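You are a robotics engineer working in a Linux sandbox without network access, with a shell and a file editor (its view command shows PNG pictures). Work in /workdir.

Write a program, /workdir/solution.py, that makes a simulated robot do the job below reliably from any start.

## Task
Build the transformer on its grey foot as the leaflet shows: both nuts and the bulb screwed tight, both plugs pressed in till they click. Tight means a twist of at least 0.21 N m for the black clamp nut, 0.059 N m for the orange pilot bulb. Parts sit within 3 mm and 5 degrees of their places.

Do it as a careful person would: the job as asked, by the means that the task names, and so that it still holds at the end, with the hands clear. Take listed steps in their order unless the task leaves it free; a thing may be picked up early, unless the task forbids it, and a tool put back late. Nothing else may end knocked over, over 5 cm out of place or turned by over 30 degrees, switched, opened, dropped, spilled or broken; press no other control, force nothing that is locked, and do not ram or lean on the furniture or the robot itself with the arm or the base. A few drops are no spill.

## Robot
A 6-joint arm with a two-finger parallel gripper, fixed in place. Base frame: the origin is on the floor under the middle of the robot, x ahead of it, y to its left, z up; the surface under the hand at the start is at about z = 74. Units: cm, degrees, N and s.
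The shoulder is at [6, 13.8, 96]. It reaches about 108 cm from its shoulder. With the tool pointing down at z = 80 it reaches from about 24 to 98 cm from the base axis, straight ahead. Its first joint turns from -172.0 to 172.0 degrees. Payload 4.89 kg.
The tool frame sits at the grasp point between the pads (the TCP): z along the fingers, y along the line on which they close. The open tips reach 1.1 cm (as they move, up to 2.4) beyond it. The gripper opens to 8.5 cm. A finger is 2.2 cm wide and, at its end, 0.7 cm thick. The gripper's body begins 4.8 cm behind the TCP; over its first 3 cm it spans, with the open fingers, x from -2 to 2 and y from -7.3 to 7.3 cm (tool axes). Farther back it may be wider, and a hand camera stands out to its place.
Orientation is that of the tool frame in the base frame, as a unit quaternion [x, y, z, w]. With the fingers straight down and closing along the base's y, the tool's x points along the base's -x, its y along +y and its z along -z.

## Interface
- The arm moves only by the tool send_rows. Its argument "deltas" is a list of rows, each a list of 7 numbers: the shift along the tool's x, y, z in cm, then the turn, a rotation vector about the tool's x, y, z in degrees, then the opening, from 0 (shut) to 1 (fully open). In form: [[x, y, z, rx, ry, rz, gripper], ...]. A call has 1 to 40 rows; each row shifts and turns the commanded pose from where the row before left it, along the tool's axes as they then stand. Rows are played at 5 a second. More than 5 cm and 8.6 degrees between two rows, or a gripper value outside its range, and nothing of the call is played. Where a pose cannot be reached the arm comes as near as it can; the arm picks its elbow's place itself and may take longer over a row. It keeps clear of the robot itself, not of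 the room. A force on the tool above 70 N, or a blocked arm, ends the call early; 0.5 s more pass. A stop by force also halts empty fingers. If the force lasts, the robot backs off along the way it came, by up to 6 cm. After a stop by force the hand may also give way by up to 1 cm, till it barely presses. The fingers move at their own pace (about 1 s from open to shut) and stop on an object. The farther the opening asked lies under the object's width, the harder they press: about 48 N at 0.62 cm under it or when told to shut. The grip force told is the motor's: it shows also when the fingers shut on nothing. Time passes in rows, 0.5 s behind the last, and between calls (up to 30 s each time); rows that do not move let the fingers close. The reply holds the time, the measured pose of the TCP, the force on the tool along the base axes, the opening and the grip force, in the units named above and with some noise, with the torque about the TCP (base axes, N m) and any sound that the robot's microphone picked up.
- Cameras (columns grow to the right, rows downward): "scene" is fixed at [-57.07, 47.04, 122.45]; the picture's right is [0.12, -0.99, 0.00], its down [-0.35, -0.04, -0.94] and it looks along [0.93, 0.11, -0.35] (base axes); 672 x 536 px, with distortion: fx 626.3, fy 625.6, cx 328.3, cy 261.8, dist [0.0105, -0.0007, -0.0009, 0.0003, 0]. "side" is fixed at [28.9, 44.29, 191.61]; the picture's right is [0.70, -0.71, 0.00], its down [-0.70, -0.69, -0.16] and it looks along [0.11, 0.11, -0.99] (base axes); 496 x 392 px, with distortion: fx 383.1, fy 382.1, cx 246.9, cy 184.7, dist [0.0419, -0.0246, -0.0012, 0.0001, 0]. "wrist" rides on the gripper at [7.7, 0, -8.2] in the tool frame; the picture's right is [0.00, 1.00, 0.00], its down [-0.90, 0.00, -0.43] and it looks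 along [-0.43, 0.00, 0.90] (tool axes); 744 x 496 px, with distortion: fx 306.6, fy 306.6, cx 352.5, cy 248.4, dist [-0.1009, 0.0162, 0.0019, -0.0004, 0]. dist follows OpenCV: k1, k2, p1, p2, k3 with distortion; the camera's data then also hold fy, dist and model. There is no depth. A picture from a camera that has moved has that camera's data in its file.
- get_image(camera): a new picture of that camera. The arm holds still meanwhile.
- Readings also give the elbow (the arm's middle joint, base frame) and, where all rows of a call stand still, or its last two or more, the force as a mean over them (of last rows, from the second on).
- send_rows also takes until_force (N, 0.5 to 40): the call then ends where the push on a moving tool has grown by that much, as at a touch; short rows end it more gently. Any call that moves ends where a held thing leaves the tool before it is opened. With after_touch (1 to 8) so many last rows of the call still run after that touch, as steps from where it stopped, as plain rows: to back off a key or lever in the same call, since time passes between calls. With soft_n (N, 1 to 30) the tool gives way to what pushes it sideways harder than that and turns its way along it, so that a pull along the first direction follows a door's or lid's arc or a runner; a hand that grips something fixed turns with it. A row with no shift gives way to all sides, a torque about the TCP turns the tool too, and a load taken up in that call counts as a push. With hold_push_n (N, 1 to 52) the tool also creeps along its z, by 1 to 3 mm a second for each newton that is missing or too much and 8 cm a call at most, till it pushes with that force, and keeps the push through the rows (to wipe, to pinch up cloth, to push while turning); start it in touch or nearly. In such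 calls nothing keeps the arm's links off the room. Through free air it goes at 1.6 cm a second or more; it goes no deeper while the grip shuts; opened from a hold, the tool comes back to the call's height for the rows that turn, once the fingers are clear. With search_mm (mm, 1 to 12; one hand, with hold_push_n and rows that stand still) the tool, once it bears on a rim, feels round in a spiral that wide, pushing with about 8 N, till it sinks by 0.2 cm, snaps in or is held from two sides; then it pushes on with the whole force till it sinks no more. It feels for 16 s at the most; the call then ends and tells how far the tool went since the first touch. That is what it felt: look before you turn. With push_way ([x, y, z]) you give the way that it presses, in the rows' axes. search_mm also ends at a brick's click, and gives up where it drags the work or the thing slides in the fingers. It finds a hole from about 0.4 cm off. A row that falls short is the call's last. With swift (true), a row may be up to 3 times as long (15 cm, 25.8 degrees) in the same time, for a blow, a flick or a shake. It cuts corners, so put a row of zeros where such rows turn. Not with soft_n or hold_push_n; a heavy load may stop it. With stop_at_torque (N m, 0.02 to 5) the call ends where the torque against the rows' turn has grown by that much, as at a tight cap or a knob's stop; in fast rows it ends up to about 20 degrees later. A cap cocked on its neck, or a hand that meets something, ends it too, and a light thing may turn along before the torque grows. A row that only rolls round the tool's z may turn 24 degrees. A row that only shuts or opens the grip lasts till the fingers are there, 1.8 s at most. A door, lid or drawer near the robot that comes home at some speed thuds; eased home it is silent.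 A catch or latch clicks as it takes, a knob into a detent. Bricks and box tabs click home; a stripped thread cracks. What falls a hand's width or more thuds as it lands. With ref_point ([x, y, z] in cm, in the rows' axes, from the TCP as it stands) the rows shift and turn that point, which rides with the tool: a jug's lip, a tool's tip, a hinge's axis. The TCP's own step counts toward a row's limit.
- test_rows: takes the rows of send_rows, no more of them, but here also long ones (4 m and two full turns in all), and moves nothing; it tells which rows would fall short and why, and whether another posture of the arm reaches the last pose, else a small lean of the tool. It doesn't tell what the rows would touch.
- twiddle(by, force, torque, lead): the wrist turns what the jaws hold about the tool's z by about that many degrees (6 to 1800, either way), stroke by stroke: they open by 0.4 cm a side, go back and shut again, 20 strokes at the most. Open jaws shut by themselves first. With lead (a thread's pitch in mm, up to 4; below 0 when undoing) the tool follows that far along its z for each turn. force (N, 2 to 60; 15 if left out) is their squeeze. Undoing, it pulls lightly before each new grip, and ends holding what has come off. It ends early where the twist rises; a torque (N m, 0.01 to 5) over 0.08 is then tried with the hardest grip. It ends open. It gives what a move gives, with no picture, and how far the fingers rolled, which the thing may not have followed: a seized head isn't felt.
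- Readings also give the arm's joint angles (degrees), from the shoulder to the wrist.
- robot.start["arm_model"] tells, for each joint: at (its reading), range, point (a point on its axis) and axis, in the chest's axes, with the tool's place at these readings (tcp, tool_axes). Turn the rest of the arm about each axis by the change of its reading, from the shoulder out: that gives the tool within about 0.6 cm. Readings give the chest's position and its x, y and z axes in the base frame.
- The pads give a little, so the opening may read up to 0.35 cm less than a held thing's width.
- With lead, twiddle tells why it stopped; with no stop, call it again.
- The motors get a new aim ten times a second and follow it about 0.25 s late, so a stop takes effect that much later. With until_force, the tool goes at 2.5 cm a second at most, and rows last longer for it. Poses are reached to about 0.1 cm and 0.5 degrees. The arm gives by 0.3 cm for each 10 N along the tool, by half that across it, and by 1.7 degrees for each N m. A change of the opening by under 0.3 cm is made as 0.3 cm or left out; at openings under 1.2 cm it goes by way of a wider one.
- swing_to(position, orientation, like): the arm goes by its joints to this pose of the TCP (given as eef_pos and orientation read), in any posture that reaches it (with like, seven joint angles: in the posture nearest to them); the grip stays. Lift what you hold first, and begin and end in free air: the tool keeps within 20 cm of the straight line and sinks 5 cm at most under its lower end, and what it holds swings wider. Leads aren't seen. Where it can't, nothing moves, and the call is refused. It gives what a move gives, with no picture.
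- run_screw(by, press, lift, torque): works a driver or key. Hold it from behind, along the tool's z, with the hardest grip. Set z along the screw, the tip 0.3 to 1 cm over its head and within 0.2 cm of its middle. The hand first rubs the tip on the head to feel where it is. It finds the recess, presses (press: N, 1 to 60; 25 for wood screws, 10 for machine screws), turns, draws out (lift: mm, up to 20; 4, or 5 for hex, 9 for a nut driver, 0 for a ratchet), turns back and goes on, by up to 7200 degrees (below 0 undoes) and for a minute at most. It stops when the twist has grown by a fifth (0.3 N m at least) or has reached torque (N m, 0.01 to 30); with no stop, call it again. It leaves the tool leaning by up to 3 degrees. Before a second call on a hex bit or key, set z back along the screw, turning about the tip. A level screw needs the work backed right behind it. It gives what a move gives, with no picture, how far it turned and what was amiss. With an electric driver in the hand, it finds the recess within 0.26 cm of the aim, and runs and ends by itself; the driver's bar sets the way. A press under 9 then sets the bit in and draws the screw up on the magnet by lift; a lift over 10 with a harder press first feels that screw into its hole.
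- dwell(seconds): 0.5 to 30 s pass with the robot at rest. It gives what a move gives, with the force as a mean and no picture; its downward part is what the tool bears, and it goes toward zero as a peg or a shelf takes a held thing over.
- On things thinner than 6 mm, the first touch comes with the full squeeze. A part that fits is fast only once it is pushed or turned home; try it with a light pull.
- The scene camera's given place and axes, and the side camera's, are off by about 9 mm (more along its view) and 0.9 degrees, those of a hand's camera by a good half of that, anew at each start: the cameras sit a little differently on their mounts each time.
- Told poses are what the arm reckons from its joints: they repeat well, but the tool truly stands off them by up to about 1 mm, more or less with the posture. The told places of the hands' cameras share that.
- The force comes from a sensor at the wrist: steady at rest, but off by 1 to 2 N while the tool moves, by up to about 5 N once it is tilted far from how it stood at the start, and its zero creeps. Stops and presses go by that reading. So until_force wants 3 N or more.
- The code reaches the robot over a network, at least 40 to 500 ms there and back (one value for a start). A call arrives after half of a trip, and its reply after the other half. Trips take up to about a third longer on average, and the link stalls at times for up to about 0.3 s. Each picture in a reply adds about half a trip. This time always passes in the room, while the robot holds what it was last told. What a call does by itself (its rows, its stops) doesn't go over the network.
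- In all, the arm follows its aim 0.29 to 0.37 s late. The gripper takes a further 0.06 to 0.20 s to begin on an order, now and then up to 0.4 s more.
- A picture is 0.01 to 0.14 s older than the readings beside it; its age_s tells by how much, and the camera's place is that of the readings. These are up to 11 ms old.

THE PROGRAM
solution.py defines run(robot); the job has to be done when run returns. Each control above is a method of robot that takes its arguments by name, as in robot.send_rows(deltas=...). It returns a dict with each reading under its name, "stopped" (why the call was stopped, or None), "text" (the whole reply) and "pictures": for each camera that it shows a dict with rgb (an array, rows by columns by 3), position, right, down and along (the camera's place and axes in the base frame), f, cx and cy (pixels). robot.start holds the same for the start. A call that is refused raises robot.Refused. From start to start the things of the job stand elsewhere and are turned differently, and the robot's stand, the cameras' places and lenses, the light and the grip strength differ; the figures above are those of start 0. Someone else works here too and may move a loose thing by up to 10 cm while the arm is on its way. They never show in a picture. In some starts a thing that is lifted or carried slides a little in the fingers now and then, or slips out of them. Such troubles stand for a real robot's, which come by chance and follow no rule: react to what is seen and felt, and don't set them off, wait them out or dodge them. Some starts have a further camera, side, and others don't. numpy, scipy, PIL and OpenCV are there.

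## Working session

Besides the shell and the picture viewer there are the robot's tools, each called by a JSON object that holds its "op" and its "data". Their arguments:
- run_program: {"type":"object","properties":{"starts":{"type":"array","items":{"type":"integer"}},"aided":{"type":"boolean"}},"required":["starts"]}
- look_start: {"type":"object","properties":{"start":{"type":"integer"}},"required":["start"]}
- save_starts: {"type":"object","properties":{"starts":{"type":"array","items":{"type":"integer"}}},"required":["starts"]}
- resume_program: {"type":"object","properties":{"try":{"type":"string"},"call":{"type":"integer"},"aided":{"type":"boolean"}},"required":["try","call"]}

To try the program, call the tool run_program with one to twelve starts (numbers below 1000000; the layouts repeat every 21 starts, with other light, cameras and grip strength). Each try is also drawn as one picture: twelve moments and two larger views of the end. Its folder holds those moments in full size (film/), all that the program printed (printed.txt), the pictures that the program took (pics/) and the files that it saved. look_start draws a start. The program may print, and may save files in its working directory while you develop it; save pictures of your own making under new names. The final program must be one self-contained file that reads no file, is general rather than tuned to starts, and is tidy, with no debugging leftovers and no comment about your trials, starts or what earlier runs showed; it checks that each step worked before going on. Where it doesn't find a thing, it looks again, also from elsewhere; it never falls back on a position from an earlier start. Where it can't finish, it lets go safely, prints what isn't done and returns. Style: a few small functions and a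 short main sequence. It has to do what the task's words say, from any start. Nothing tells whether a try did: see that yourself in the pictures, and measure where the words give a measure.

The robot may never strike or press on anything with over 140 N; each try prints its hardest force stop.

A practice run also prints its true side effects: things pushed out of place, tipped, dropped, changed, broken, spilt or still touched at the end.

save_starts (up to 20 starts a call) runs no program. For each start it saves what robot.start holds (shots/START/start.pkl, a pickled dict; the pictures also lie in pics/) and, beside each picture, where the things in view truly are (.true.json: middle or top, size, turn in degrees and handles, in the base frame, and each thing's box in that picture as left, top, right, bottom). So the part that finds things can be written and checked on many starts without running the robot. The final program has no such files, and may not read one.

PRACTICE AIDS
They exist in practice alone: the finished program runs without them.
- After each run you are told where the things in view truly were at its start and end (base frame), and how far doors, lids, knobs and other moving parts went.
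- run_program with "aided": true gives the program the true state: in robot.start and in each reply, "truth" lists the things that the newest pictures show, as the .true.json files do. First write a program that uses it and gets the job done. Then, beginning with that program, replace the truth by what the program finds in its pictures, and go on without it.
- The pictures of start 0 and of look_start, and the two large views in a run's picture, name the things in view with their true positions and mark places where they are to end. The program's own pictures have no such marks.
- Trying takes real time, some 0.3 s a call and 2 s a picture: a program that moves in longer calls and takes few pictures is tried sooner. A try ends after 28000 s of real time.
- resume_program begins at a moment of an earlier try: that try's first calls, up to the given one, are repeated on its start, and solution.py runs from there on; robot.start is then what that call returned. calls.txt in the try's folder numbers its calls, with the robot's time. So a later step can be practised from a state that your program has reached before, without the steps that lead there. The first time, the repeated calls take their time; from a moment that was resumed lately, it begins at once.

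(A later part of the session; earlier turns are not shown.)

View /workdir/v/a.png

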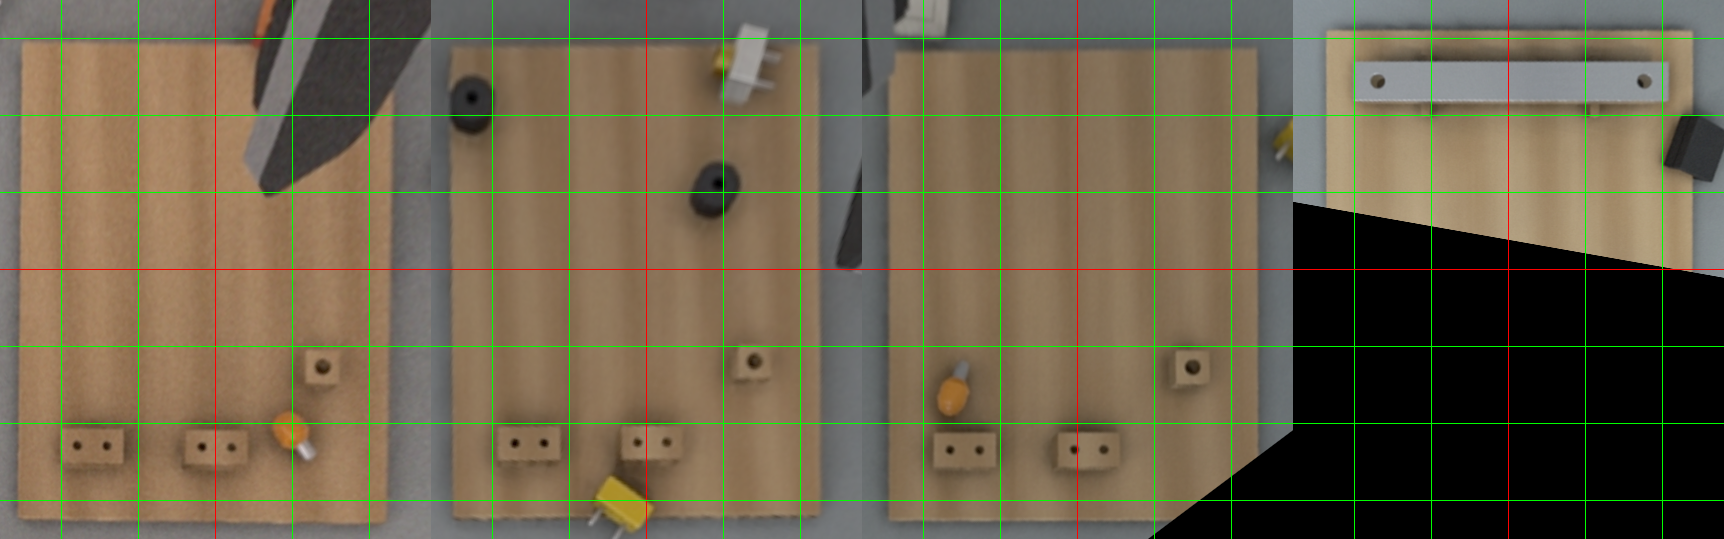

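```bash
cd /workdir; ls; ls src dev runs shots | head -100; cat src/a_geometry.py
```

```text
dev
pics
runs
shots
solution.py
src
start0
truth.py
v
dev:
__pycache__
dims.py
kin.py
m1.py
m2.pkl
m2.py
m3.pkl
m3.py
m4.pkl
m4.py
m5.py
m6.py
m7.py
measure.py
show.py
simple.py

runs:
003_start0
004_start6
005_start6
006_start6

shots:
0
1
10
11
12
13
14
15
16
17
18
19
2
20
21
22
23
3
38
4
42
5
59
6
7
8
9

src:
__pycache__
a_geometry.py
b_shapes.py
d_fit.py
import itertools
from dataclasses import dataclass, field

import cv2
import numpy as np
from scipy import ndimage
from scipy.spatial import ConvexHull
from scipy.spatial.transform import Rotation

# ---------------------------------------------------------------- geometry (cm, degrees, 4 x 4 poses)

BENCH = 74.0
UP = np.array([0.0, 0.0, 1.0])


class Trouble(Exception):
    """A step did not work out."""


def unit(v):
    v = np.asarray(v, float)
    return v / np.maximum(np.linalg.norm(v, axis=-1, keepdims=True), 1e-9)


def pose(place=(0, 0, 0), axes=np.eye(3)):
    T = np.eye(4)
    T[:3, :3], T[:3, 3] = axes, place
    return T


def shift(x=0.0, y=0.0, z=0.0):
    return pose((x, y, z))


def turn(x=0.0, y=0.0, z=0.0):
    return pose(axes=cv2.Rodrigues(np.radians([x, y, z]))[0])


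def inv(T):
    return np.linalg.inv(T)


def apply(T, points):
    return np.asarray(points) @ T[:3, :3].T + T[:3, 3]


def moved(T, by):
    """The pose T shifted along the base axes."""
    return pose(T[:3, 3] + by, T[:3, :3])


def turn_between(A, B):
    """Rotation vector from A to B, in A's axes."""
    return np.degrees(Rotation.from_matrix(A[:3, :3].T @ B[:3, :3]).as_rotvec())


def gap(A, B):
    """Distance and angle between two poses."""
    return np.linalg.norm(A[:3, 3] - B[:3, 3]), np.linalg.norm(turn_between(A, B))


def blend(A, B, share):
    return moved(A @ turn(*turn_between(A, B) * share), (B[:3, 3] - A[:3, 3]) * share)


def heading(degrees):
    return np.array([np.cos(np.radians(degrees)), np.sin(np.radians(degrees)), 0.0])


def bearing(v):
    return np.degrees(np.arctan2(v[1], v[0]))


def slant(v):
    """Angle of a direction from straight up."""
    return np.degrees(np.arccos(np.clip(unit(v)[..., 2], -1, 1)))
```

```bash
cd /workdir; cat src/b_shapes.py; cat src/d_fit.py; cat dev/kin.py
```

```text
from a_geometry import *

# ---------------------------------------------------------------- shapes: unions of convex solids


def block(x, y, z, bevel=0.0):
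    """Corners of a box; each extent is a half width or a (from, to) pair."""
    spans = np.array([(-e, e) if np.isscalar(e) else e for e in (x, y, z)], float)
    signs = np.array(list(itertools.product((-1, 1), repeat=3)))
    inner = spans.mean(1) + signs * (np.ptp(spans, axis=1) / 2 - bevel)
    if not bevel:
        return inner
    ways = unit([w for w in itertools.product((0, 1), repeat=3) if any(w)])
    return (inner[:, None] + bevel * signs[:, None] * ways).reshape(-1, 3)


def ring(radius, z, x=0.0, y=0.0, sides=16):
    return np.array([radius * heading((i + 0.5) * 360 / sides) + (x, y, z) for i in range(sides)])


def lathe(*profile, **where):
    """Corners of a round solid from (radius, z) pairs."""
    return np.vstack([ring(radius, z, **where) for radius, z in profile])


def frame(outer, hole, z):
    """Four boxes around a rectangular hole; outer and hole are (x from, x to, y from, y to)."""
    (a, b, c, d), (e, f, g, h) = outer, hole
    return [block((a, b), (c, g), z), block((a, b), (h, d), z), block((a, e), (g, h), z), block((f, b), (g, h), z)]


def spaced(a, b, step):
    count = max(1, round(np.linalg.norm(b - a) / step))
    return a + (b - a) * ((np.arange(count) + 0.5) / count)[:, None]


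class Body:
    """Convex solids, for tests of depth and of sight."""

    def __init__(self, solids):
        self.hulls = [ConvexHull(corners) for corners in solids]
        planes = [np.unique(hull.equations.round(5), axis=0) for hull in self.hulls]
        self.first = np.cumsum([0] + [len(p) for p in planes[:-1]])
        self.planes = np.vstack(planes).astype(np.float32)
        self.corners = np.vstack([hull.points[hull.vertices] for hull in self.hulls])
        self.middle = (self.corners.min(0) + self.corners.max(0)) / 2
        self.radius = np.linalg.norm(self.corners - self.middle, axis=1).max()

    def heights(self, points):
        return points.astype(np.float32) @ self.planes[:, :3].T + self.planes[:, 3]

    def distance(self, points):
        """Roughly how far each point lies outside (below 0: inside)."""
        return np.maximum.reduceat(self.heights(points), self.first, axis=-1).min(-1)

    def hides(self, points, eye, grown=-0.01):
        """Whether the body stands between each point and the eye."""
        start, end = self.heights(points) - grown, self.heights(eye) - grown
        crossing = start / np.where(start == end, 1e-9, start - end)
        enter = np.maximum.reduceat(np.where(start > 0, np.where(end > 0, 2, crossing), 0), self.first, axis=1)
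        leave = np.minimum.reduceat(np.where((end > 0) & (start <= 0), crossing, 1), self.first, axis=1)
        return (enter < leave).any(1)


class Shape(Body):
    """A body with what a camera sees of it: points on its edges and coloured points on its skin."""

    def __init__(self, solids, rims=(), step=0.25):
        super().__init__([corners for _, corners in solids])
        edges = [e for hull in self.hulls for e in self.hull_edges(hull, step)]
        edges = np.array(edges)
        edges = [*edges[self.exposed(edges)]]
        for corners, normal in rims:
            for a, b in zip(corners, np.roll(corners, 1, axis=0)):
                edges += [(p, unit(b - a), normal, normal) for p in spaced(a, b, step)]
        self.edge, self.along, self.left, self.right = np.array(edges, float).transpose(1, 0, 2)
        bend = (self.left * self.right).sum(1)
        self.sharp = (bend < 0.6) | (bend > 0.9999)
        skin = [(p, normal, colour) for hull, (colour, _) in zip(self.hulls, solids)
                for p, normal in self.hull_skin(hull, 2 * step)]
        points, normals, colours = map(np.array, zip(*skin))
        outside = self.distance(points + 0.05 * normals) > 0
        self.skin, self.normal, self.colour = points[outside], normals[outside], colours[outside]

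    @staticmethod
    def hull_edges(hull, step):
        for i, others in enumerate(hull.neighbors):
            for k, j in enumerate(others):
                left, right = hull.equations[[i, j], :3]
                if i < j and left @ right < 0.9998:
                    a, b = hull.points[np.delete(hull.simplices[i], k)]
                    if np.linalg.norm(b - a) > 0.4 * step:
                        yield from ((p, unit(b - a), left, right) for p in spaced(a, b, step))

    @staticmethod
    def hull_skin(hull, step):
        triangles = hull.points[hull.simplices]
        areas = np.linalg.norm(np.cross(*(triangles[:, 1:] - triangles[:, :1]).transpose(1, 0, 2)), axis=1) / 2
        count = int(hull.area / step ** 2) + 1
        which = np.searchsorted(np.cumsum(areas), (np.arange(count) + 0.5) / count * areas.sum())
        u, v = (np.arange(count) * [[0.7548777], [0.5698403]] + 0.3) % 1
        shares = np.array([1 - np.sqrt(u), np.sqrt(u) * (1 - v), np.sqrt(u) * v]).T
        return zip((triangles[which] * shares[..., None]).sum(1), hull.equations[which, :3])

    def exposed(self, edges):
        """Leaves out edges that are buried or that only seam two flush solids."""
        points, along, left, _ = edges.transpose(1, 0, 2)
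        probes = [points + 0.03 * (c * left + s * np.cross(along, left))
                  for c, s, _ in map(heading, np.arange(2.5, 360, 5))]
        inside = sum(self.distance(p) < 0 for p in probes)
        return (inside != 36) & (inside < 70)

    def outline(self, eye):
        """Indices of the edge points that show from the eye, given in the shape's axes."""
        sight = unit(eye - self.edge)
        left, right = (sight * self.left).sum(1), (sight * self.right).sum(1)
        facing = np.where(self.sharp, np.maximum(left, right) > 0.1, left * right < 0)
        chosen = np.flatnonzero(facing)
        return chosen[~self.hides(self.edge[chosen] + 0.03 * unit(self.left + self.right)[chosen], eye)]

    def face(self, eye):
        """Indices of the skin points that show from the eye."""
        chosen = np.flatnonzero((unit(eye - self.skin) * self.normal).sum(1) > 0.2)
        return chosen[~self.hides(self.skin[chosen] + 0.03 * self.normal[chosen], eye)]


def finger_drop(width):
    """How much farther than when open the finger tips reach at this opening."""
    return np.sqrt(5.715 ** 2 - (width / 2 - 0.49) ** 2) - 4.304


def hand_solids(width):
    """The gripper and its camera in the tool's axes; the first two solids are the finger tips."""
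    y, z = width / 2, finger_drop(width) * 0.94
    swing = np.radians(41.1) - np.arcsin((y - 0.49) / 5.715)
    knuckle = (3.06 + 3.18 * np.cos(swing - 0.13), -8.34 + 3.18 * np.sin(swing - 0.13))

    def link(half, *joints):
        return np.array([(x, a + 0.62 * c, b + 0.62 * s) for a, b in joints for x in (-half, half)
                         for c, s, _ in map(heading, range(0, 360, 60))])

    finger = [np.vstack([block(1.1, (y, y + 0.72), (z - 2.65, z + 1.1)), block(0.8, (y, y + 1.3), (z - 2.65, z - 1.4))]),
              link(1.35, (y + 0.8, z - 3.2), (y + 2.5, z - 4.04)),
              link(1.95, (1.27, -7.69), (y + 0.8, z - 3.38)),
              link(1.35, (y + 2.5, z - 4.04), knuckle, (3.06, -8.34))]
    camera = apply(shift(7.7, 0, -8.2) @ turn(y=-25.5), block(1.5, 1.5, (-3.2, -0.2)))
    return [*(solid * (1, side, 1) for solid in finger for side in (1, -1)),
            np.vstack([block(2.0, 2.2, (-7.8, -4.8)), block(2.0, 3.7, (-8.5, -7.0))]),
            np.vstack([block(2.0, 3.7, (-8.5, -7.4)), lathe((3.9, -9.6), (3.9, -20), sides=12)]),
            block((-5.9, -3), 1.8, (-12.3, -8.0)),
            np.vstack([camera, block((3, 4), 0.7, (-13, -11.5))])]
from b_shapes import *
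MOUNT = shift(7.7, 0, -8.2) @ turn(y=-25.5) @ turn(z=90)
class View:
    """A picture freed of its distortion."""
    def __init__(self, picture, width=None):
        self.told = pose(picture["position"], Rotation.from_matrix(np.array([picture[a] for a in ("right", "down", "along")]).T).as_matrix())
        lens = np.array([[picture["f"], 0, picture["cx"]], [0, picture.get("fy", picture["f"]), picture["cy"]], [0, 0, 1]])
        rows, columns = picture["rgb"].shape[:2]
        self.f, self.centre = picture["f"], np.array([picture["cx"] + 40, picture["cy"] + 20])
        ideal = np.array([[self.f, 0, self.centre[0]], [0, self.f, self.centre[1]], [0, 0, 1]])
        maps = cv2.initUndistortRectifyMap(lens, np.array(picture.get("dist", np.zeros(5)), float), None, ideal, (columns + 80, rows + 40), cv2.CV_32FC1)
        self.rgb = cv2.remap(np.ascontiguousarray(picture["rgb"]), *maps, cv2.INTER_CUBIC, borderMode=cv2.BORDER_REPLICATE)
        self.valid = (maps[0] > 2) & (maps[0] < columns - 3) & (maps[1] > 2) & (maps[1] < rows - 3)
        self.width=width; self.mount=np.eye(4)
        smooth=cv2.GaussianBlur(np.sqrt(self.rgb.astype(np.float32)+8),(0,0),0.7)
        self.dx=cv2.Sobel(smooth,-1,1,0,scale=1/8); self.dy=cv2.Sobel(smooth,-1,0,1,scale=1/8)
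    @property
    def pose(self): return self.told@self.mount
    def project(self,P): return P[...,:2]/np.maximum(P[...,2:],1e-3)*self.f+self.centre
def sample(image,at,how=cv2.INTER_LINEAR):
    at=at.astype(np.float32)
    return cv2.remap(image,at if at.ndim==3 else at[:,None],None,how)
import sys; sys.path.insert(0,'/workdir/src')
from a_geometry import *
SH=np.array([6.0,0,96.0]); L1,L2,D4,D5,D6=42.5,39.2,13.35,10.0,24.2
def ik(T):
    T=np.asarray(T); z=T[...,:3,2]; x=T[...,:3,0]
    W=T[...,:3,3]-D6*z-SH
    r=np.hypot(W[...,0],W[...,1])
    q1=np.arctan2(W[...,1],W[...,0])-np.arcsin(np.clip(D4/r,-1,1))
    o=np.zeros_like(q1)
    e=np.stack([np.cos(q1),np.sin(q1),o],-1); n=np.stack([-np.sin(q1),np.cos(q1),o],-1)
    u=unit(np.cross(z,n)); P=W-D5*u
    a,b=(P*e).sum(-1),P[...,2]
    c=(a*a+b*b-L1**2-L2**2)/(2*L1*L2)
    q3=np.arccos(np.clip(c,-1,1)); q2=np.arctan2(a,b)-np.arctan2(L2*np.sin(q3),L1+L2*np.cos(q3))
    q4=q2+q3+np.arctan2(u[...,2],(u*e).sum(-1))
    q5=np.arccos((z*n).sum(-1))
    q6=np.arctan2((x*np.cross(z,-u)).sum(-1),(x*-u).sum(-1))
    return np.degrees(np.stack([q1,q2,q3,q4,q5,q6],-1)),c
if __name__=='__main__':
    import pickle
    np.set_printoptions(precision=2,suppress=True,linewidth=200)
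    def tp(r): return pose(r['eef_pos'],Rotation.from_quat(r['orientation']).as_matrix())
    for s in range(8):
        r=pickle.load(open(f'/workdir/shots/{s}/start.pkl','rb')); print(ik(tp(r))[0]-np.delete(r['joint angles'],2), r['arm_model']['point'][0],r['arm_model']['range'][0])
    for l in pickle.load(open('/workdir/runs/003_start0/log.pkl','rb')):
        r=l['r']; print(ik(tp(r))[0],np.delete(r['joint angles'],2))
        p=l['pic']; C=pose(p['position'],np.array([p['right'],p['down'],p['along']]).T); print((inv(tp(r))@C)[:3].round(4).tolist())
```

```bash
cd /workdir; cat dev/simple.py dev/show.py dev/dims.py dev/measure.py; cat truth.py
```

```text
import sys,pickle,time; sys.path.insert(0,'/workdir/dev')
from kin import *
np.set_printoptions(precision=2,suppress=True,linewidth=200)
def tp(r): return pose(r['eef_pos'],Rotation.from_quat(r['orientation']).as_matrix())
def down(p,yaw,pitch=0): return pose(p)@turn(z=yaw)@turn(y=180+pitch)
def okq(T):
    q,c=ik(T); return c<0.995 and abs(q[5])<170 and q[2]<160
class Simple:
    def __init__(s,robot): s.robot=robot; s.r=robot.start; s.g=1.0; s.log=[]; s.cmd=tp(s.r)
    def rows(s,poses):
        out=[]; A=s.cmd
        for B in poses:
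            d,a=gap(A,B); n=int(max(d/4.5,a/8))+1; P=A
            for i in range(n):
                Q=blend(A,B,(i+1)/n); D=inv(P)@Q
                out.append([*map(float,D[:3,3]),*map(float,turn_between(P,Q)),s.g]); P=Q
            A=B
        return out
    def send(s,rows,**k):
        for i in range(0,len(rows),40):
            s.r=s.robot.send_rows(deltas=rows[i:i+40],**k)
            if s.r['stopped']: print('STOP',s.r['stopped']); break
        return s.r
    def go(s,*poses,rest=2,**k):
        s.send(s.rows(poses)+[[0,0,0,0,0,0,s.g]]*rest,**k); s.cmd=poses[-1]
        if s.r['stopped']: s.cmd=tp(s.r)
        return s.r
    def via(s,B,z):
        A=s.cmd; ya,yb=[bearing(-T[:3,0]) for T in (A,B)]
        A2=down([*A[:2,3],max(z,A[2,3])],ya); B2=down([*B[:2,3],max(z,B[2,3])],yb)
        qa,qb=ik(A2)[0],ik(B2)[0]; dy=(qb[0]-qb[5])-(qa[0]-qa[5])
        mid=[down(A2[:3,3]*(1-t)+B2[:3,3]*t,ya+dy*t) for t in (.33,.67)]
        return s.go(moved(A,[0,0,A2[2,3]-A[2,3]]),*mid,moved(B,[0,0,B2[2,3]-B[2,3]]),B)
    def pic(s,tag,cam='wrist'):
        q=s.robot.get_image(camera=cam)
        s.log.append({'tag':tag,'cam':cam,'truth':q.get('truth'),'pic':dict(q['pictures'][cam]),'r':{k:v for k,v in s.r.items() if k not in('pictures','truth')},'cmd':s.cmd})
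    def save(s): pickle.dump(s.log,open('log.pkl','wb'))
    def show(s,tag=''):
        r=s.r; print(tag,'t',r['clock'],r['eef_pos'],'err',(inv(s.cmd)@tp(r))[:3,3],turn_between(s.cmd,tp(r)),'F',r['ft_force'],'M',r['torque'],'w',r['gripper_width'],r['grip_force'],r['stopped'],{k:v for k,v in r.items() if k not in ('stopped','text','clock','eef_pos','orientation','ft_force','torque','gripper_width','grip_force','joint angles','elbow',"joints allow a turn about the tool's z of",'chest position','chest axes','truth','pictures')})
def lookat(p,yaw,d,off,pitch=0):
    T=down([0,0,0],yaw,pitch); a=np.radians(off)
    inT=np.array([7.7,0,-8.2])+d*np.array([-np.sin(a),0,np.cos(a)])
    T[:3,3]=np.array(p)-T[:3,:3]@inT
    return T
import sys,pickle; sys.path.insert(0,'/workdir/dev')
from simple import *
def campose(p): return pose(p['position'],np.array([p['right'],p['down'],p['along']]).T)
def K(p): return np.array([[p['f'],0,p['cx']],[0,p['fy'],p['cy']],[0,0,1]])
def proj(p,X,C=None):
    Xc=apply(inv(campose(p) if C is None else C),np.atleast_2d(X))
    return cv2.projectPoints(Xc,np.zeros(3),np.zeros(3),K(p),np.array(p['dist'],float))[0][:,0]
def crop(im,c,h,S):
    M=np.array([[S/(2*h),0,S/2-c[0]*S/(2*h)],[0,S/(2*h),S/2-c[1]*S/(2*h)]])
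    return cv2.warpAffine(im,M,(S,S),flags=cv2.INTER_CUBIC)
def sheet(ims,n,path='/workdir/v/a.png'):
    h=max(i.shape[0] for i in ims); w=max(i.shape[1] for i in ims)
    W=np.zeros((h*((len(ims)+n-1)//n),w*n,3),np.uint8)
    for k,i in enumerate(ims): W[k//n*h:k//n*h+i.shape[0],k%n*w:k%n*w+i.shape[1]]=i
    cv2.imwrite(path,W[...,::-1])
def gam(im,g=.75): return (255*(im/255.)**g).astype(np.uint8)
import sys; sys.path.insert(0,'/workdir/src')
from b_shapes import *
def foot(ph=1.5,bx=6.0,b0=-4.9,b1=4.4,bh=3.6,sx=4.56,sy=1.06,cy=1.8,px=8.3,pr=.75,pz=12.4,sr=.4,sz=14.6,X=11,Y=6.5):
    return Shape([('foot',block(X,Y,(0,ph),0.15)),*[('foot',b) for b in frame((-bx,bx,b0,b1),(-sx,sx,cy-sy,cy+sy),(ph,bh))],
      *[('iron',lathe((pr,ph),(pr,pz),x=x,y=cy)) for x in(-px,px)],*[('iron',lathe((sr,pz),(sr,sz-.15),(sr-.12,sz),x=x,y=cy)) for x in(-px,px)]],step=.4)
def core(X=4.5,Y=1.,H=7.8,b=2.,xi=2.5,c=.15):
    return Shape([('iron',block(X,Y,(0,b))),*[('iron',np.vstack([block((xi,X),Y,(b,H-c)),block((xi+c,X-c),Y-c,(b,H))])*(s,1,1)) for s in(-1,1)]])
def coil(F=2.3,W=2.15,h=1.08,f=.3,H=5.2,tx=2.3,ty=6.1,tz=1.8,hx=.95,hy=4.9,hr=.21):
    fl=lambda r,z,c:[(c,b) for b in frame((-r,r,-r,r),(-h,h,-h,h),z)]
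    return Shape([*fl(F,(0,f),'red'),*fl(W,(f,H-f),'copper'),*fl(F,(H-f,H),'red'),('red',block(tx,(-ty,-F),(0,tz)))],
      rims=[(ring(hr,tz,x,-hy,10),UP) for x in(-hx,hx)])
def yoke(X=4.5,Y=1.,Z=1.): return Shape([('iron',block(X,Y,Z))])
def saddle(X=1.8,Y=1.6,H=1.4,l=.8,yi=1.08): return Shape([('black',block(X,Y,(l,H))),*[('black',block(X,(yi,Y),(0,l))*(1,s,1)) for s in(-1,1)]])
def bar(X=9.7,Y=1.2,Z=.5,px=8.3,r=.47): return Shape([('iron',block(X,Y,Z))],rims=[(ring(r,s*Z,x),s*UP) for x in(-px,px) for s in(-1,1)])
def nut(R=1.52,Z=.8,r=.42): return Shape([('black',lathe((R,-Z),(R,Z),sides=12))],rims=[(ring(r,s*Z),s*UP) for s in(-1,1)],step=.2)
def pins(px,pr,pl): return [('steel',lathe((pr,0),(pr,.3-pl),(pr*.45,-pl),x=x,sides=12)) for x in(-px,px)]
def yellow(X=1.8,Y=.9,H=1.8,px=.95,pr=.18,pl=1.4,b=.15): return Shape([('yellow',block(X,Y,(0,H),b)),*pins(px,pr,pl)],step=.15)
def white(X=1.8,Y=.9,H=1.8,px=.95,pr=.18,pl=1.4,b=.15,R=.78,S=2.8,r=.5): return Shape([('white',block(X,Y,(0,H),b)),*pins(px,pr,pl),('brass',lathe((R,H),(R,S)))],rims=[(ring(r,S),UP)],step=.15)
def bulb(r=.46,z1=1.2,r1=.5,R=.9,z2=1.7,z3=2.7,r4=.62,z4=3.3,r5=.2,z5=3.6): return Shape([('steel',lathe((r-.08,0),(r,.12),(r,z1))),('orange',lathe((r1,z1),(R,z2),(R,z3),(r4,z4),(r5,z5)))],step=.15)
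import sys; sys.path.insert(0,'/workdir/dev')
from show import *
from dims import *
from d_fit import *
import dims,inspect
from scipy.optimize import least_squares
from functools import lru_cache
hand=lru_cache(None)(lambda w:Body(hand_solids(w)[:10]))
def dT(p): return shift(*p[:3])@turn(*p[3:6])
def matches(S,T,v,R):
    M=inv(v.pose)@T; eye=inv(M)[:3,3]; i=S.outline(eye)
    P=apply(M,S.edge[i]); u=v.project(P)
    ok=(sample(v.valid.astype(np.uint8),u,cv2.INTER_NEAREST)[:,0]>0)&~hand(round(v.width,1)).hides(apply(MOUNT@v.mount,P),(MOUNT@v.mount)[:3,3],.15)
    i,P,u=i[ok],P[ok],u[ok]
    if not len(i): return i,u,u,np.zeros(0)
    t=unit(v.project(P+.01*S.along[i]@M[:3,:3].T)-u); n=t[:,::-1]*(1,-1)
    s=np.arange(-R-.5,R+.51,.5); g=0
    for k in(-1,0,1):
        at=u[:,None]+s[None,:,None]*n[:,None]+k*t[:,None]
        g=g+sample(v.dx,at)*n[:,None,:1]+sample(v.dy,at)*n[:,None,1:]
    g=np.linalg.norm(g/3,axis=2)
    c=g[:,1:-1]; peak=(c>=g[:,:-2])&(c>g[:,2:])
    sc=np.where(peak,np.sqrt(c)*np.exp(-.5*(s[1:-1]/R)**2),0); k=sc.argmax(1); a=np.arange(len(k))
    l,m,r=g[a,k],g[a,k+1],g[a,k+2]; off=s[k+1]+.25*(l-r)/np.minimum(l-2*m+r,-1e-6)
    w=np.where(sc[a,k]>0,np.clip((m-.06)/.2,0,1),0); ok=w>0
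    return i[ok],(u+off[:,None]*n)[ok],n[ok],w[ok]
def solve(items,Rs,mount=False,free=None,verbose=True):
    """items: list of dict(fn,kw,T,views)"""
    views={id(v):v for it in items for v in it['views']}.values()
    for R in Rs:
        rows=[];rhs=[];ws=[]; names=[]
        for j,it in enumerate(items): names+=[(j,k) for k in range(6)]+[(j,k) for k in it.get('free',[])]
        N=len(names)+6
        for j,it in enumerate(items):
            S=it['fn'](**it['kw']); it['S']=S; D={}
            for k in it.get('free',[]):
                S2=it['fn'](**{**it['kw'],k:it['kw'][k]+.004})
                from scipy.spatial import cKDTree
                d,nn=cKDTree(np.c_[S2.edge,.05*(S2.left+S2.right)]).query(np.c_[S.edge,.05*(S.left+S.right)])
                D[k]=np.where(d[:,None]<.012,(S2.edge[nn]-S.edge)/.004,0)
            res=[]
            for v in it['views']:
                i,q,n,w=matches(S,it['T'],v,R)
                if not len(i): continue
                M=inv(v.pose)@it['T']; P=apply(M,S.edge[i]); r=((q-v.project(P))*n).sum(1)
                G=np.c_[n,-(n*P[:,:2]).sum(1)/P[:,2]]*v.f/P[:,2:]; Go=G@M[:3,:3]
                J=np.zeros((len(i),N)); o=names.index((j,0))
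                J[:,o:o+3]=Go; J[:,o+3:o+6]=np.cross(S.edge[i],Go)*np.pi/180
                for k in D: J[:,names.index((j,k))]=(Go*D[k][i]).sum(1)
                J[:,-6:-3]=-G; J[:,-3:]=-np.cross(P,G)*np.pi/180
                rows.append(J);rhs.append(r);ws.append(w); res.append(r)
            it['res']=np.median(np.abs(np.concatenate(res)))
        J=np.vstack(rows);r=np.concatenate(rhs);w=np.concatenate(ws); x=np.zeros(N)
        damp=np.ones(N)*1.; damp[len(names):]=1 if mount else 1e9
        for a,(j,k) in enumerate(names):
            if isinstance(k,str): damp[a]=30
            elif k>2: damp[a]=.1
        for _ in range(6):
            W=w/(1+((r-J@x)/(.25*R+.1))**2); x=np.linalg.solve(J.T@(J*W[:,None])+np.diag(damp),J.T@(W*r))
        for j,it in enumerate(items):
            o=names.index((j,0)); it['T']=it['T']@dT(x[o:o+6])
            for k in it.get('free',[]): it['kw'][k]+=x[names.index((j,k))]
        for v in views: v.mount=v.mount@dT(x[-6:])
    if verbose:
      for it in items: print(it['fn'].__name__,'res %.2f'%it['res'],it['T'][:3,3],Rotation.from_matrix(it['T'][:3,:3]).as_euler('ZYX',degrees=True),{k:round(float(it['kw'][k]),3) for k in it.get('free',[])})
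      v=list(views)[0]; print('mount',v.mount[:3,3],turn_between(np.eye(4),v.mount))
def item(fn,T,views,**kw): return dict(fn=fn,T=T,views=views,kw={**{k:p.default for k,p in inspect.signature(fn).parameters.items()},**kw})
def draw(S,T,v,size=500,h=None,col=(0,255,0),g=.75):
    M=inv(v.pose)@T; u=v.project(apply(M,S.edge[S.outline(inv(M)[:3,3])]))
    c=(u.min(0)+u.max(0))/2; h=h or np.ptp(u,axis=0).max()*.58
    im=gam(crop(v.rgb,c,h,size),g)
    for p in (u-c)*size/(2*h)+size/2: cv2.circle(im,(int(p[0]*8),int(p[1]*8)),6,col,-1,cv2.LINE_AA,3)
    return im
import json,glob,sys
def truth(s):
    T={}
    for c in ['scene','side','wrist']:
        try: d=json.load(open(f'shots/{s}/pics/000_{c}.true.json'))
        except: continue
        for t in d['things']:
            T[(t['name'],tuple(t['centre']))]=t
    return sorted(T.values(),key=lambda t:t['name'])
if __name__=='__main__':
  for s in sys.argv[1:]:
    print('==',s)
    for t in truth(s):
        print('  ',t['name'][:22].ljust(22),t['centre'],t.get('size'),t.get('yaw'),t.get('tilt'),t.get('foot_top_z'),{k:v for k,v in t.items() if k not in('name','centre','size','yaw','tilt','foot_top_z','box')} or '')
```

View /workdir/start0/pics/000_scene.png

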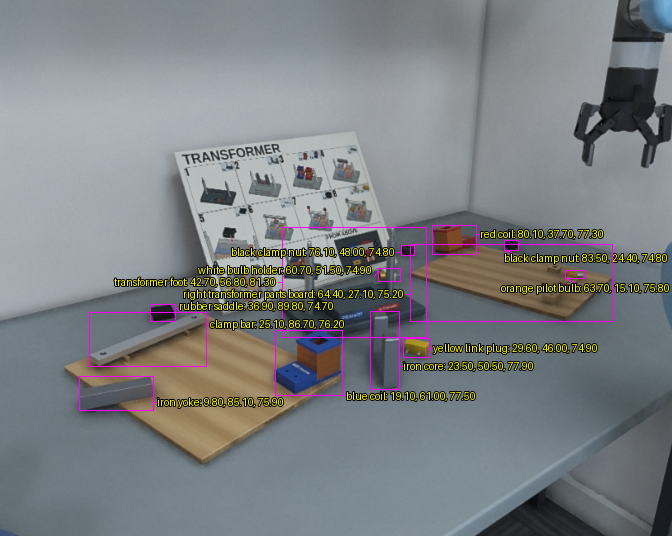

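```bash
cd /workdir; python truth.py 0 6 12 17 3 | cut -c1-150; cat shots/0/pics/000_scene.true.json | head -c 1500
```

```text
== 0
   black clamp nut        [83.5, 24.4, 74.8] [3.0, 3.0, 1.6] 83.0 0 [74.0, 75.6] 
   black clamp nut        [76.1, 48.0, 74.8] [3.0, 3.0, 1.6] -61.0 0 [74.0, 75.6] 
   blue coil              [19.1, 61.0, 77.5] [4.6, 8.4, 5.2] -131.0 0 [74.9, 80.1] 
   clamp bar              [25.1, 86.7, 76.2] [19.4, 2.4, 1.0] -33.0 0 [75.7, 76.7] 
   iron core              [23.5, 50.5, 77.9] [9.0, 2.0, 7.8] 16.0 0 [74.0, 81.8] 
   iron yoke              [9.8, 85.1, 75.9] [9.0, 2.0, 2.0] -60.0 0 [74.9, 76.9] 
   orange pilot bulb      [63.7, 15.1, 75.8] [1.8, 1.8, 3.6] -14.0 90 [74.9, 76.7] 
   red coil               [80.1, 37.7, 77.3] [4.6, 8.4, 5.2] 42.0 13 [74.0, 80.5] 
   right transformer part [64.4, 27.1, 75.2] [25.0, 32.0, 2.5] -32.0 0 [74.0, 76.5] 
   rubber saddle          [36.9, 89.8, 74.7] [3.6, 3.2, 1.4] -58.0 0 [74.0, 75.4] 
   transformer foot       [42.7, 56.8, 81.3] [22.0, 13.0, 14.6] -53.0 0 [74.0, 88.6] 
   white bulb holder      [60.7, 51.5, 74.9] [3.6, 1.8, 4.2] -153.0 90 [74.0, 75.8] 
   yellow link plug       [29.6, 46.0, 74.9] [3.6, 1.8, 3.2] 73.0 90 [74.0, 75.8] 
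== 6
   black clamp nut        [68.8, 58.7, 75.7] [3.0, 3.0, 1.6] -39.0 0 [74.9, 76.5] 
   black clamp nut        [94.2, 54.4, 75.7] [3.0, 3.0, 1.6] 81.0 0 [74.9, 76.5] 
   blue coil              [-4.0, 40.0, 77.2] [4.6, 8.4, 5.2] -30.0 8 [74.0, 80.4] 
   clamp bar              [4.3, 71.1, 76.2] [19.4, 2.4, 1.0] 10.0 0 [75.7, 76.7] 
   iron core              [29.6, 42.4, 77.9] [9.0, 2.0, 7.8] -54.0 0 [74.0, 81.8] 
   iron yoke              [15.8, 55.4, 75.9] [9.0, 2.0, 2.0] -6.0 0 [74.9, 76.9] 
   left transformer parts [6.3, 59.2, 74.8] [25.0, 32.0, 1.7] 10.0 0 [74.0, 75.7] 
   orange pilot bulb      [56.8, 55.0, 74.9] [1.8, 1.8, 3.6] 153.0 90 [74.0, 75.8] 
   red coil               [54.3, 32.2, 76.6] [4.6, 8.4, 5.2] -29.0 0 [74.0, 79.2] 
   rubber saddle          [17.2, 69.1, 75.2] [3.6, 3.2, 1.4] 80.0 20 [74.0, 76.4] 
   transformer foot       [40.1, 60.5, 81.3] [22.0, 13.0, 14.6] -3.0 0 [74.0, 88.6] 
   white bulb holder      [70.4, 50.3, 75.8] [3.6, 1.8, 4.2] 98.0 90 [74.9, 76.7] 
   yellow link plug       [45.3, 45.9, 74.9] [3.6, 1.8, 3.2] -171.0 90 [74.0, 75.8] 
== 12
   black clamp nut        [57.6, 35.0, 74.8] [3.0, 3.0, 1.6] 115.0 0 [74.0, 75.6] 
   black clamp nut        [89.8, 45.8, 75.7] [3.0, 3.0, 1.6] -20.0 0 [74.9, 76.5] 
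   blue coil              [42.2, 35.6, 76.6] [4.6, 8.4, 5.2] -49.0 0 [74.0, 79.2] 
   clamp bar              [8.8, 69.7, 76.2] [19.4, 2.4, 1.0] 15.0 0 [75.7, 76.7] 
   iron core              [18.0, 43.7, 78.8] [9.0, 2.0, 7.8] -26.0 0 [74.9, 82.7] 
   iron yoke              [15.3, 86.1, 75.0] [9.0, 2.0, 2.0] 42.0 0 [74.0, 76.0] 
   orange pilot bulb      [68.0, 48.3, 74.9] [1.8, 1.8, 3.6] -110.0 90 [74.0, 75.8] 
   red coil               [67.4, 65.2, 77.5] [4.6, 8.4, 5.2] 8.0 0 [74.9, 80.1] 
   rubber saddle          [2.7, 56.8, 75.6] [3.6, 3.2, 1.4] -127.0 0 [74.9, 76.3] 
   transformer foot       [48.2, 58.0, 81.3] [22.0, 13.0, 14.6] -3.0 0 [74.0, 88.6] 
   white bulb holder      [72.0, 64.8, 75.8] [3.6, 1.8, 4.2] 17.0 90 [74.9, 76.7] 
   yellow link plug       [73.9, 40.0, 75.8] [3.6, 1.8, 3.2] -5.0 90 [74.9, 76.7] 
== 17
   black clamp nut        [66.3, 84.5, 74.8] [3.0, 3.0, 1.6] 69.0 0 [74.0, 75.6] 
   black clamp nut        [79.9, 72.2, 75.0] [3.0, 3.0, 1.6] 19.0 15 [73.8, 76.2] 
   blue coil              [9.0, 84.8, 76.6] [4.6, 8.4, 5.2] -62.0 0 [74.0, 79.2] 
   clamp bar              [2.3, 68.8, 76.2] [19.4, 2.4, 1.0] 9.0 0 [75.7, 76.7] 
   iron core              [-14.5, 58.3, 75.0] [9.0, 2.0, 7.8] 124.0 90 [74.0, 76.0] 
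   iron yoke              [13.6, 39.0, 75.5] [9.0, 2.0, 2.0] 113.0 7 [74.0, 77.1] 
   left transformer parts [4.1, 56.9, 74.8] [25.0, 32.0, 1.7] 9.0 0 [74.0, 75.7] 
   orange pilot bulb      [57.9, 65.8, 75.8] [1.8, 1.8, 3.6] 44.0 90 [74.7, 76.9] 
   red coil               [46.5, 37.9, 76.6] [4.6, 8.4, 5.2] 125.0 0 [74.0, 79.2] 
   rubber saddle          [-3.2, 58.2, 75.6] [3.6, 3.2, 1.4] -8.0 0 [74.9, 76.3] 
   transformer foot       [33.2, 58.6, 81.3] [22.0, 13.0, 14.6] 99.0 0 [74.0, 88.6] 
   transformer leaflet    [38.0, 83.1, 87.3] [42.0, 19.3, 26.5] 0.0 0 [74.0, 100.5] 
   white bulb holder      [49.7, 56.3, 74.9] [3.6, 1.8, 4.2] -111.0 90 [74.0, 75.8] 
   yellow link plug       [60.5, 43.7, 75.8] [3.6, 1.8, 3.2] -173.0 90 [74.9, 76.7] 
== 3
   black clamp nut        [65.0, 64.7, 75.7] [3.0, 3.0, 1.6] 102.0 0 [74.9, 76.5] 
   black clamp nut        [83.0, 49.7, 75.7] [3.0, 3.0, 1.6] -10.0 0 [74.9, 76.5] 
   blue coil              [8.5, 83.0, 76.6] [4.6, 8.4, 5.2] -48.0 0 [74.0, 79.2] 
   clamp bar              [3.1, 68.9, 76.2] [19.4, 2.4, 1.0] 18.0 0 [75.7, 76.7] 
   iron core              [10.2, 42.6, 78.8] [9.0, 2.0, 7.8] -21.0 0 [74.9, 82.7] 
   iron yoke              [16.0, 66.5, 75.9] [9.0, 2.0, 2.0] -78.0 0 [74.9, 76.9] 
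   left transformer parts [6.9, 57.5, 74.8] [25.0, 32.0, 1.7] 18.0 0 [74.0, 75.7] 
   orange pilot bulb      [76.3, 51.1, 75.8] [1.8, 1.8, 3.6] -75.0 90 [74.9, 76.7] 
   red coil               [57.5, 55.4, 77.5] [4.6, 8.4, 5.2] -117.0 0 [74.9, 80.1] 
   rubber saddle          [18.9, 58.4, 75.2] [3.6, 3.2, 1.4] -69.0 20 [74.0, 76.4] 
   transformer foot       [37.0, 57.7, 81.3] [22.0, 13.0, 14.6] 111.0 0 [74.0, 88.6] 
   white bulb holder      [74.8, 77.0, 74.9] [3.6, 1.8, 4.2] 126.0 90 [74.0, 75.8] 
   yellow link plug       [60.5, 39.4, 75.0] [3.6, 1.8, 3.2] 8.0 95 [74.0, 76.1] 
{"time_s": 0.0, "things": [{"name": "transformer foot", "centre": [42.7, 56.8, 81.3], "size": [22.0, 13.0, 14.6], "yaw": -53.0, "tilt": 0, "foot_top_z": [74.0, 88.6], "box": [282, 227, 426, 337]}, {"name": "iron core", "centre": [23.5, 50.5, 77.9], "size": [9.0, 2.0, 7.8], "yaw": 16.0, "tilt": 0, "foot_top_z": [74.0, 81.8], "box": [370, 311, 399, 389]}, {"name": "blue coil", "centre": [19.1, 61.0, 77.5], "size": [4.6, 8.4, 5.2], "yaw": -131.0, "tilt": 0, "foot_top_z": [74.9, 80.1], "box": [275, 330, 342, 395]}, {"name": "red coil", "centre": [80.1, 37.7, 77.3], "size": [4.6, 8.4, 5.2], "yaw": 42.0, "tilt": 13, "foot_top_z": [74.0, 80.5], "box": [432, 225, 476, 254]}, {"name": "iron yoke", "centre": [9.8, 85.1, 75.9], "size": [9.0, 2.0, 2.0], "yaw": -60.0, "tilt": 0, "foot_top_z": [74.9, 76.9], "box": [79, 376, 153, 410]}, {"name": "rubber saddle", "centre": [36.9, 89.8, 74.7], "size": [3.6, 3.2, 1.4], "yaw": -58.0, "tilt": 0, "foot_top_z": [74.0, 75.4], "box": [150, 304, 175, 321]}, {"name": "clamp bar", "centre": [25.1, 86.7, 76.2], "size": [19.4, 2.4, 1.0], "yaw": -33.0, "tilt": 0, "foot_top_z": [75.7, 76.7], "box": [89, 312, 206, 366]}, {"name": "black clamp nut", "centre": [83.5, 24.4, 74.8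], "size": [3.0, 3.0, 1.6], "yaw": 83.0, "tilt": 0, "foot_top_z": [74.0, 75.6], "box": [504, 240, 518, 250]}, {"name": "black clamp nut", "centre": [76.1, 48.0, 74.8], "size": [3.0, 3.0, 1.6], "yaw": -61.0, "tilt": 0, "foot_top_z": [74.0, 75.6], "box": [401, 245, 414, 255]}, {"name": "y
```

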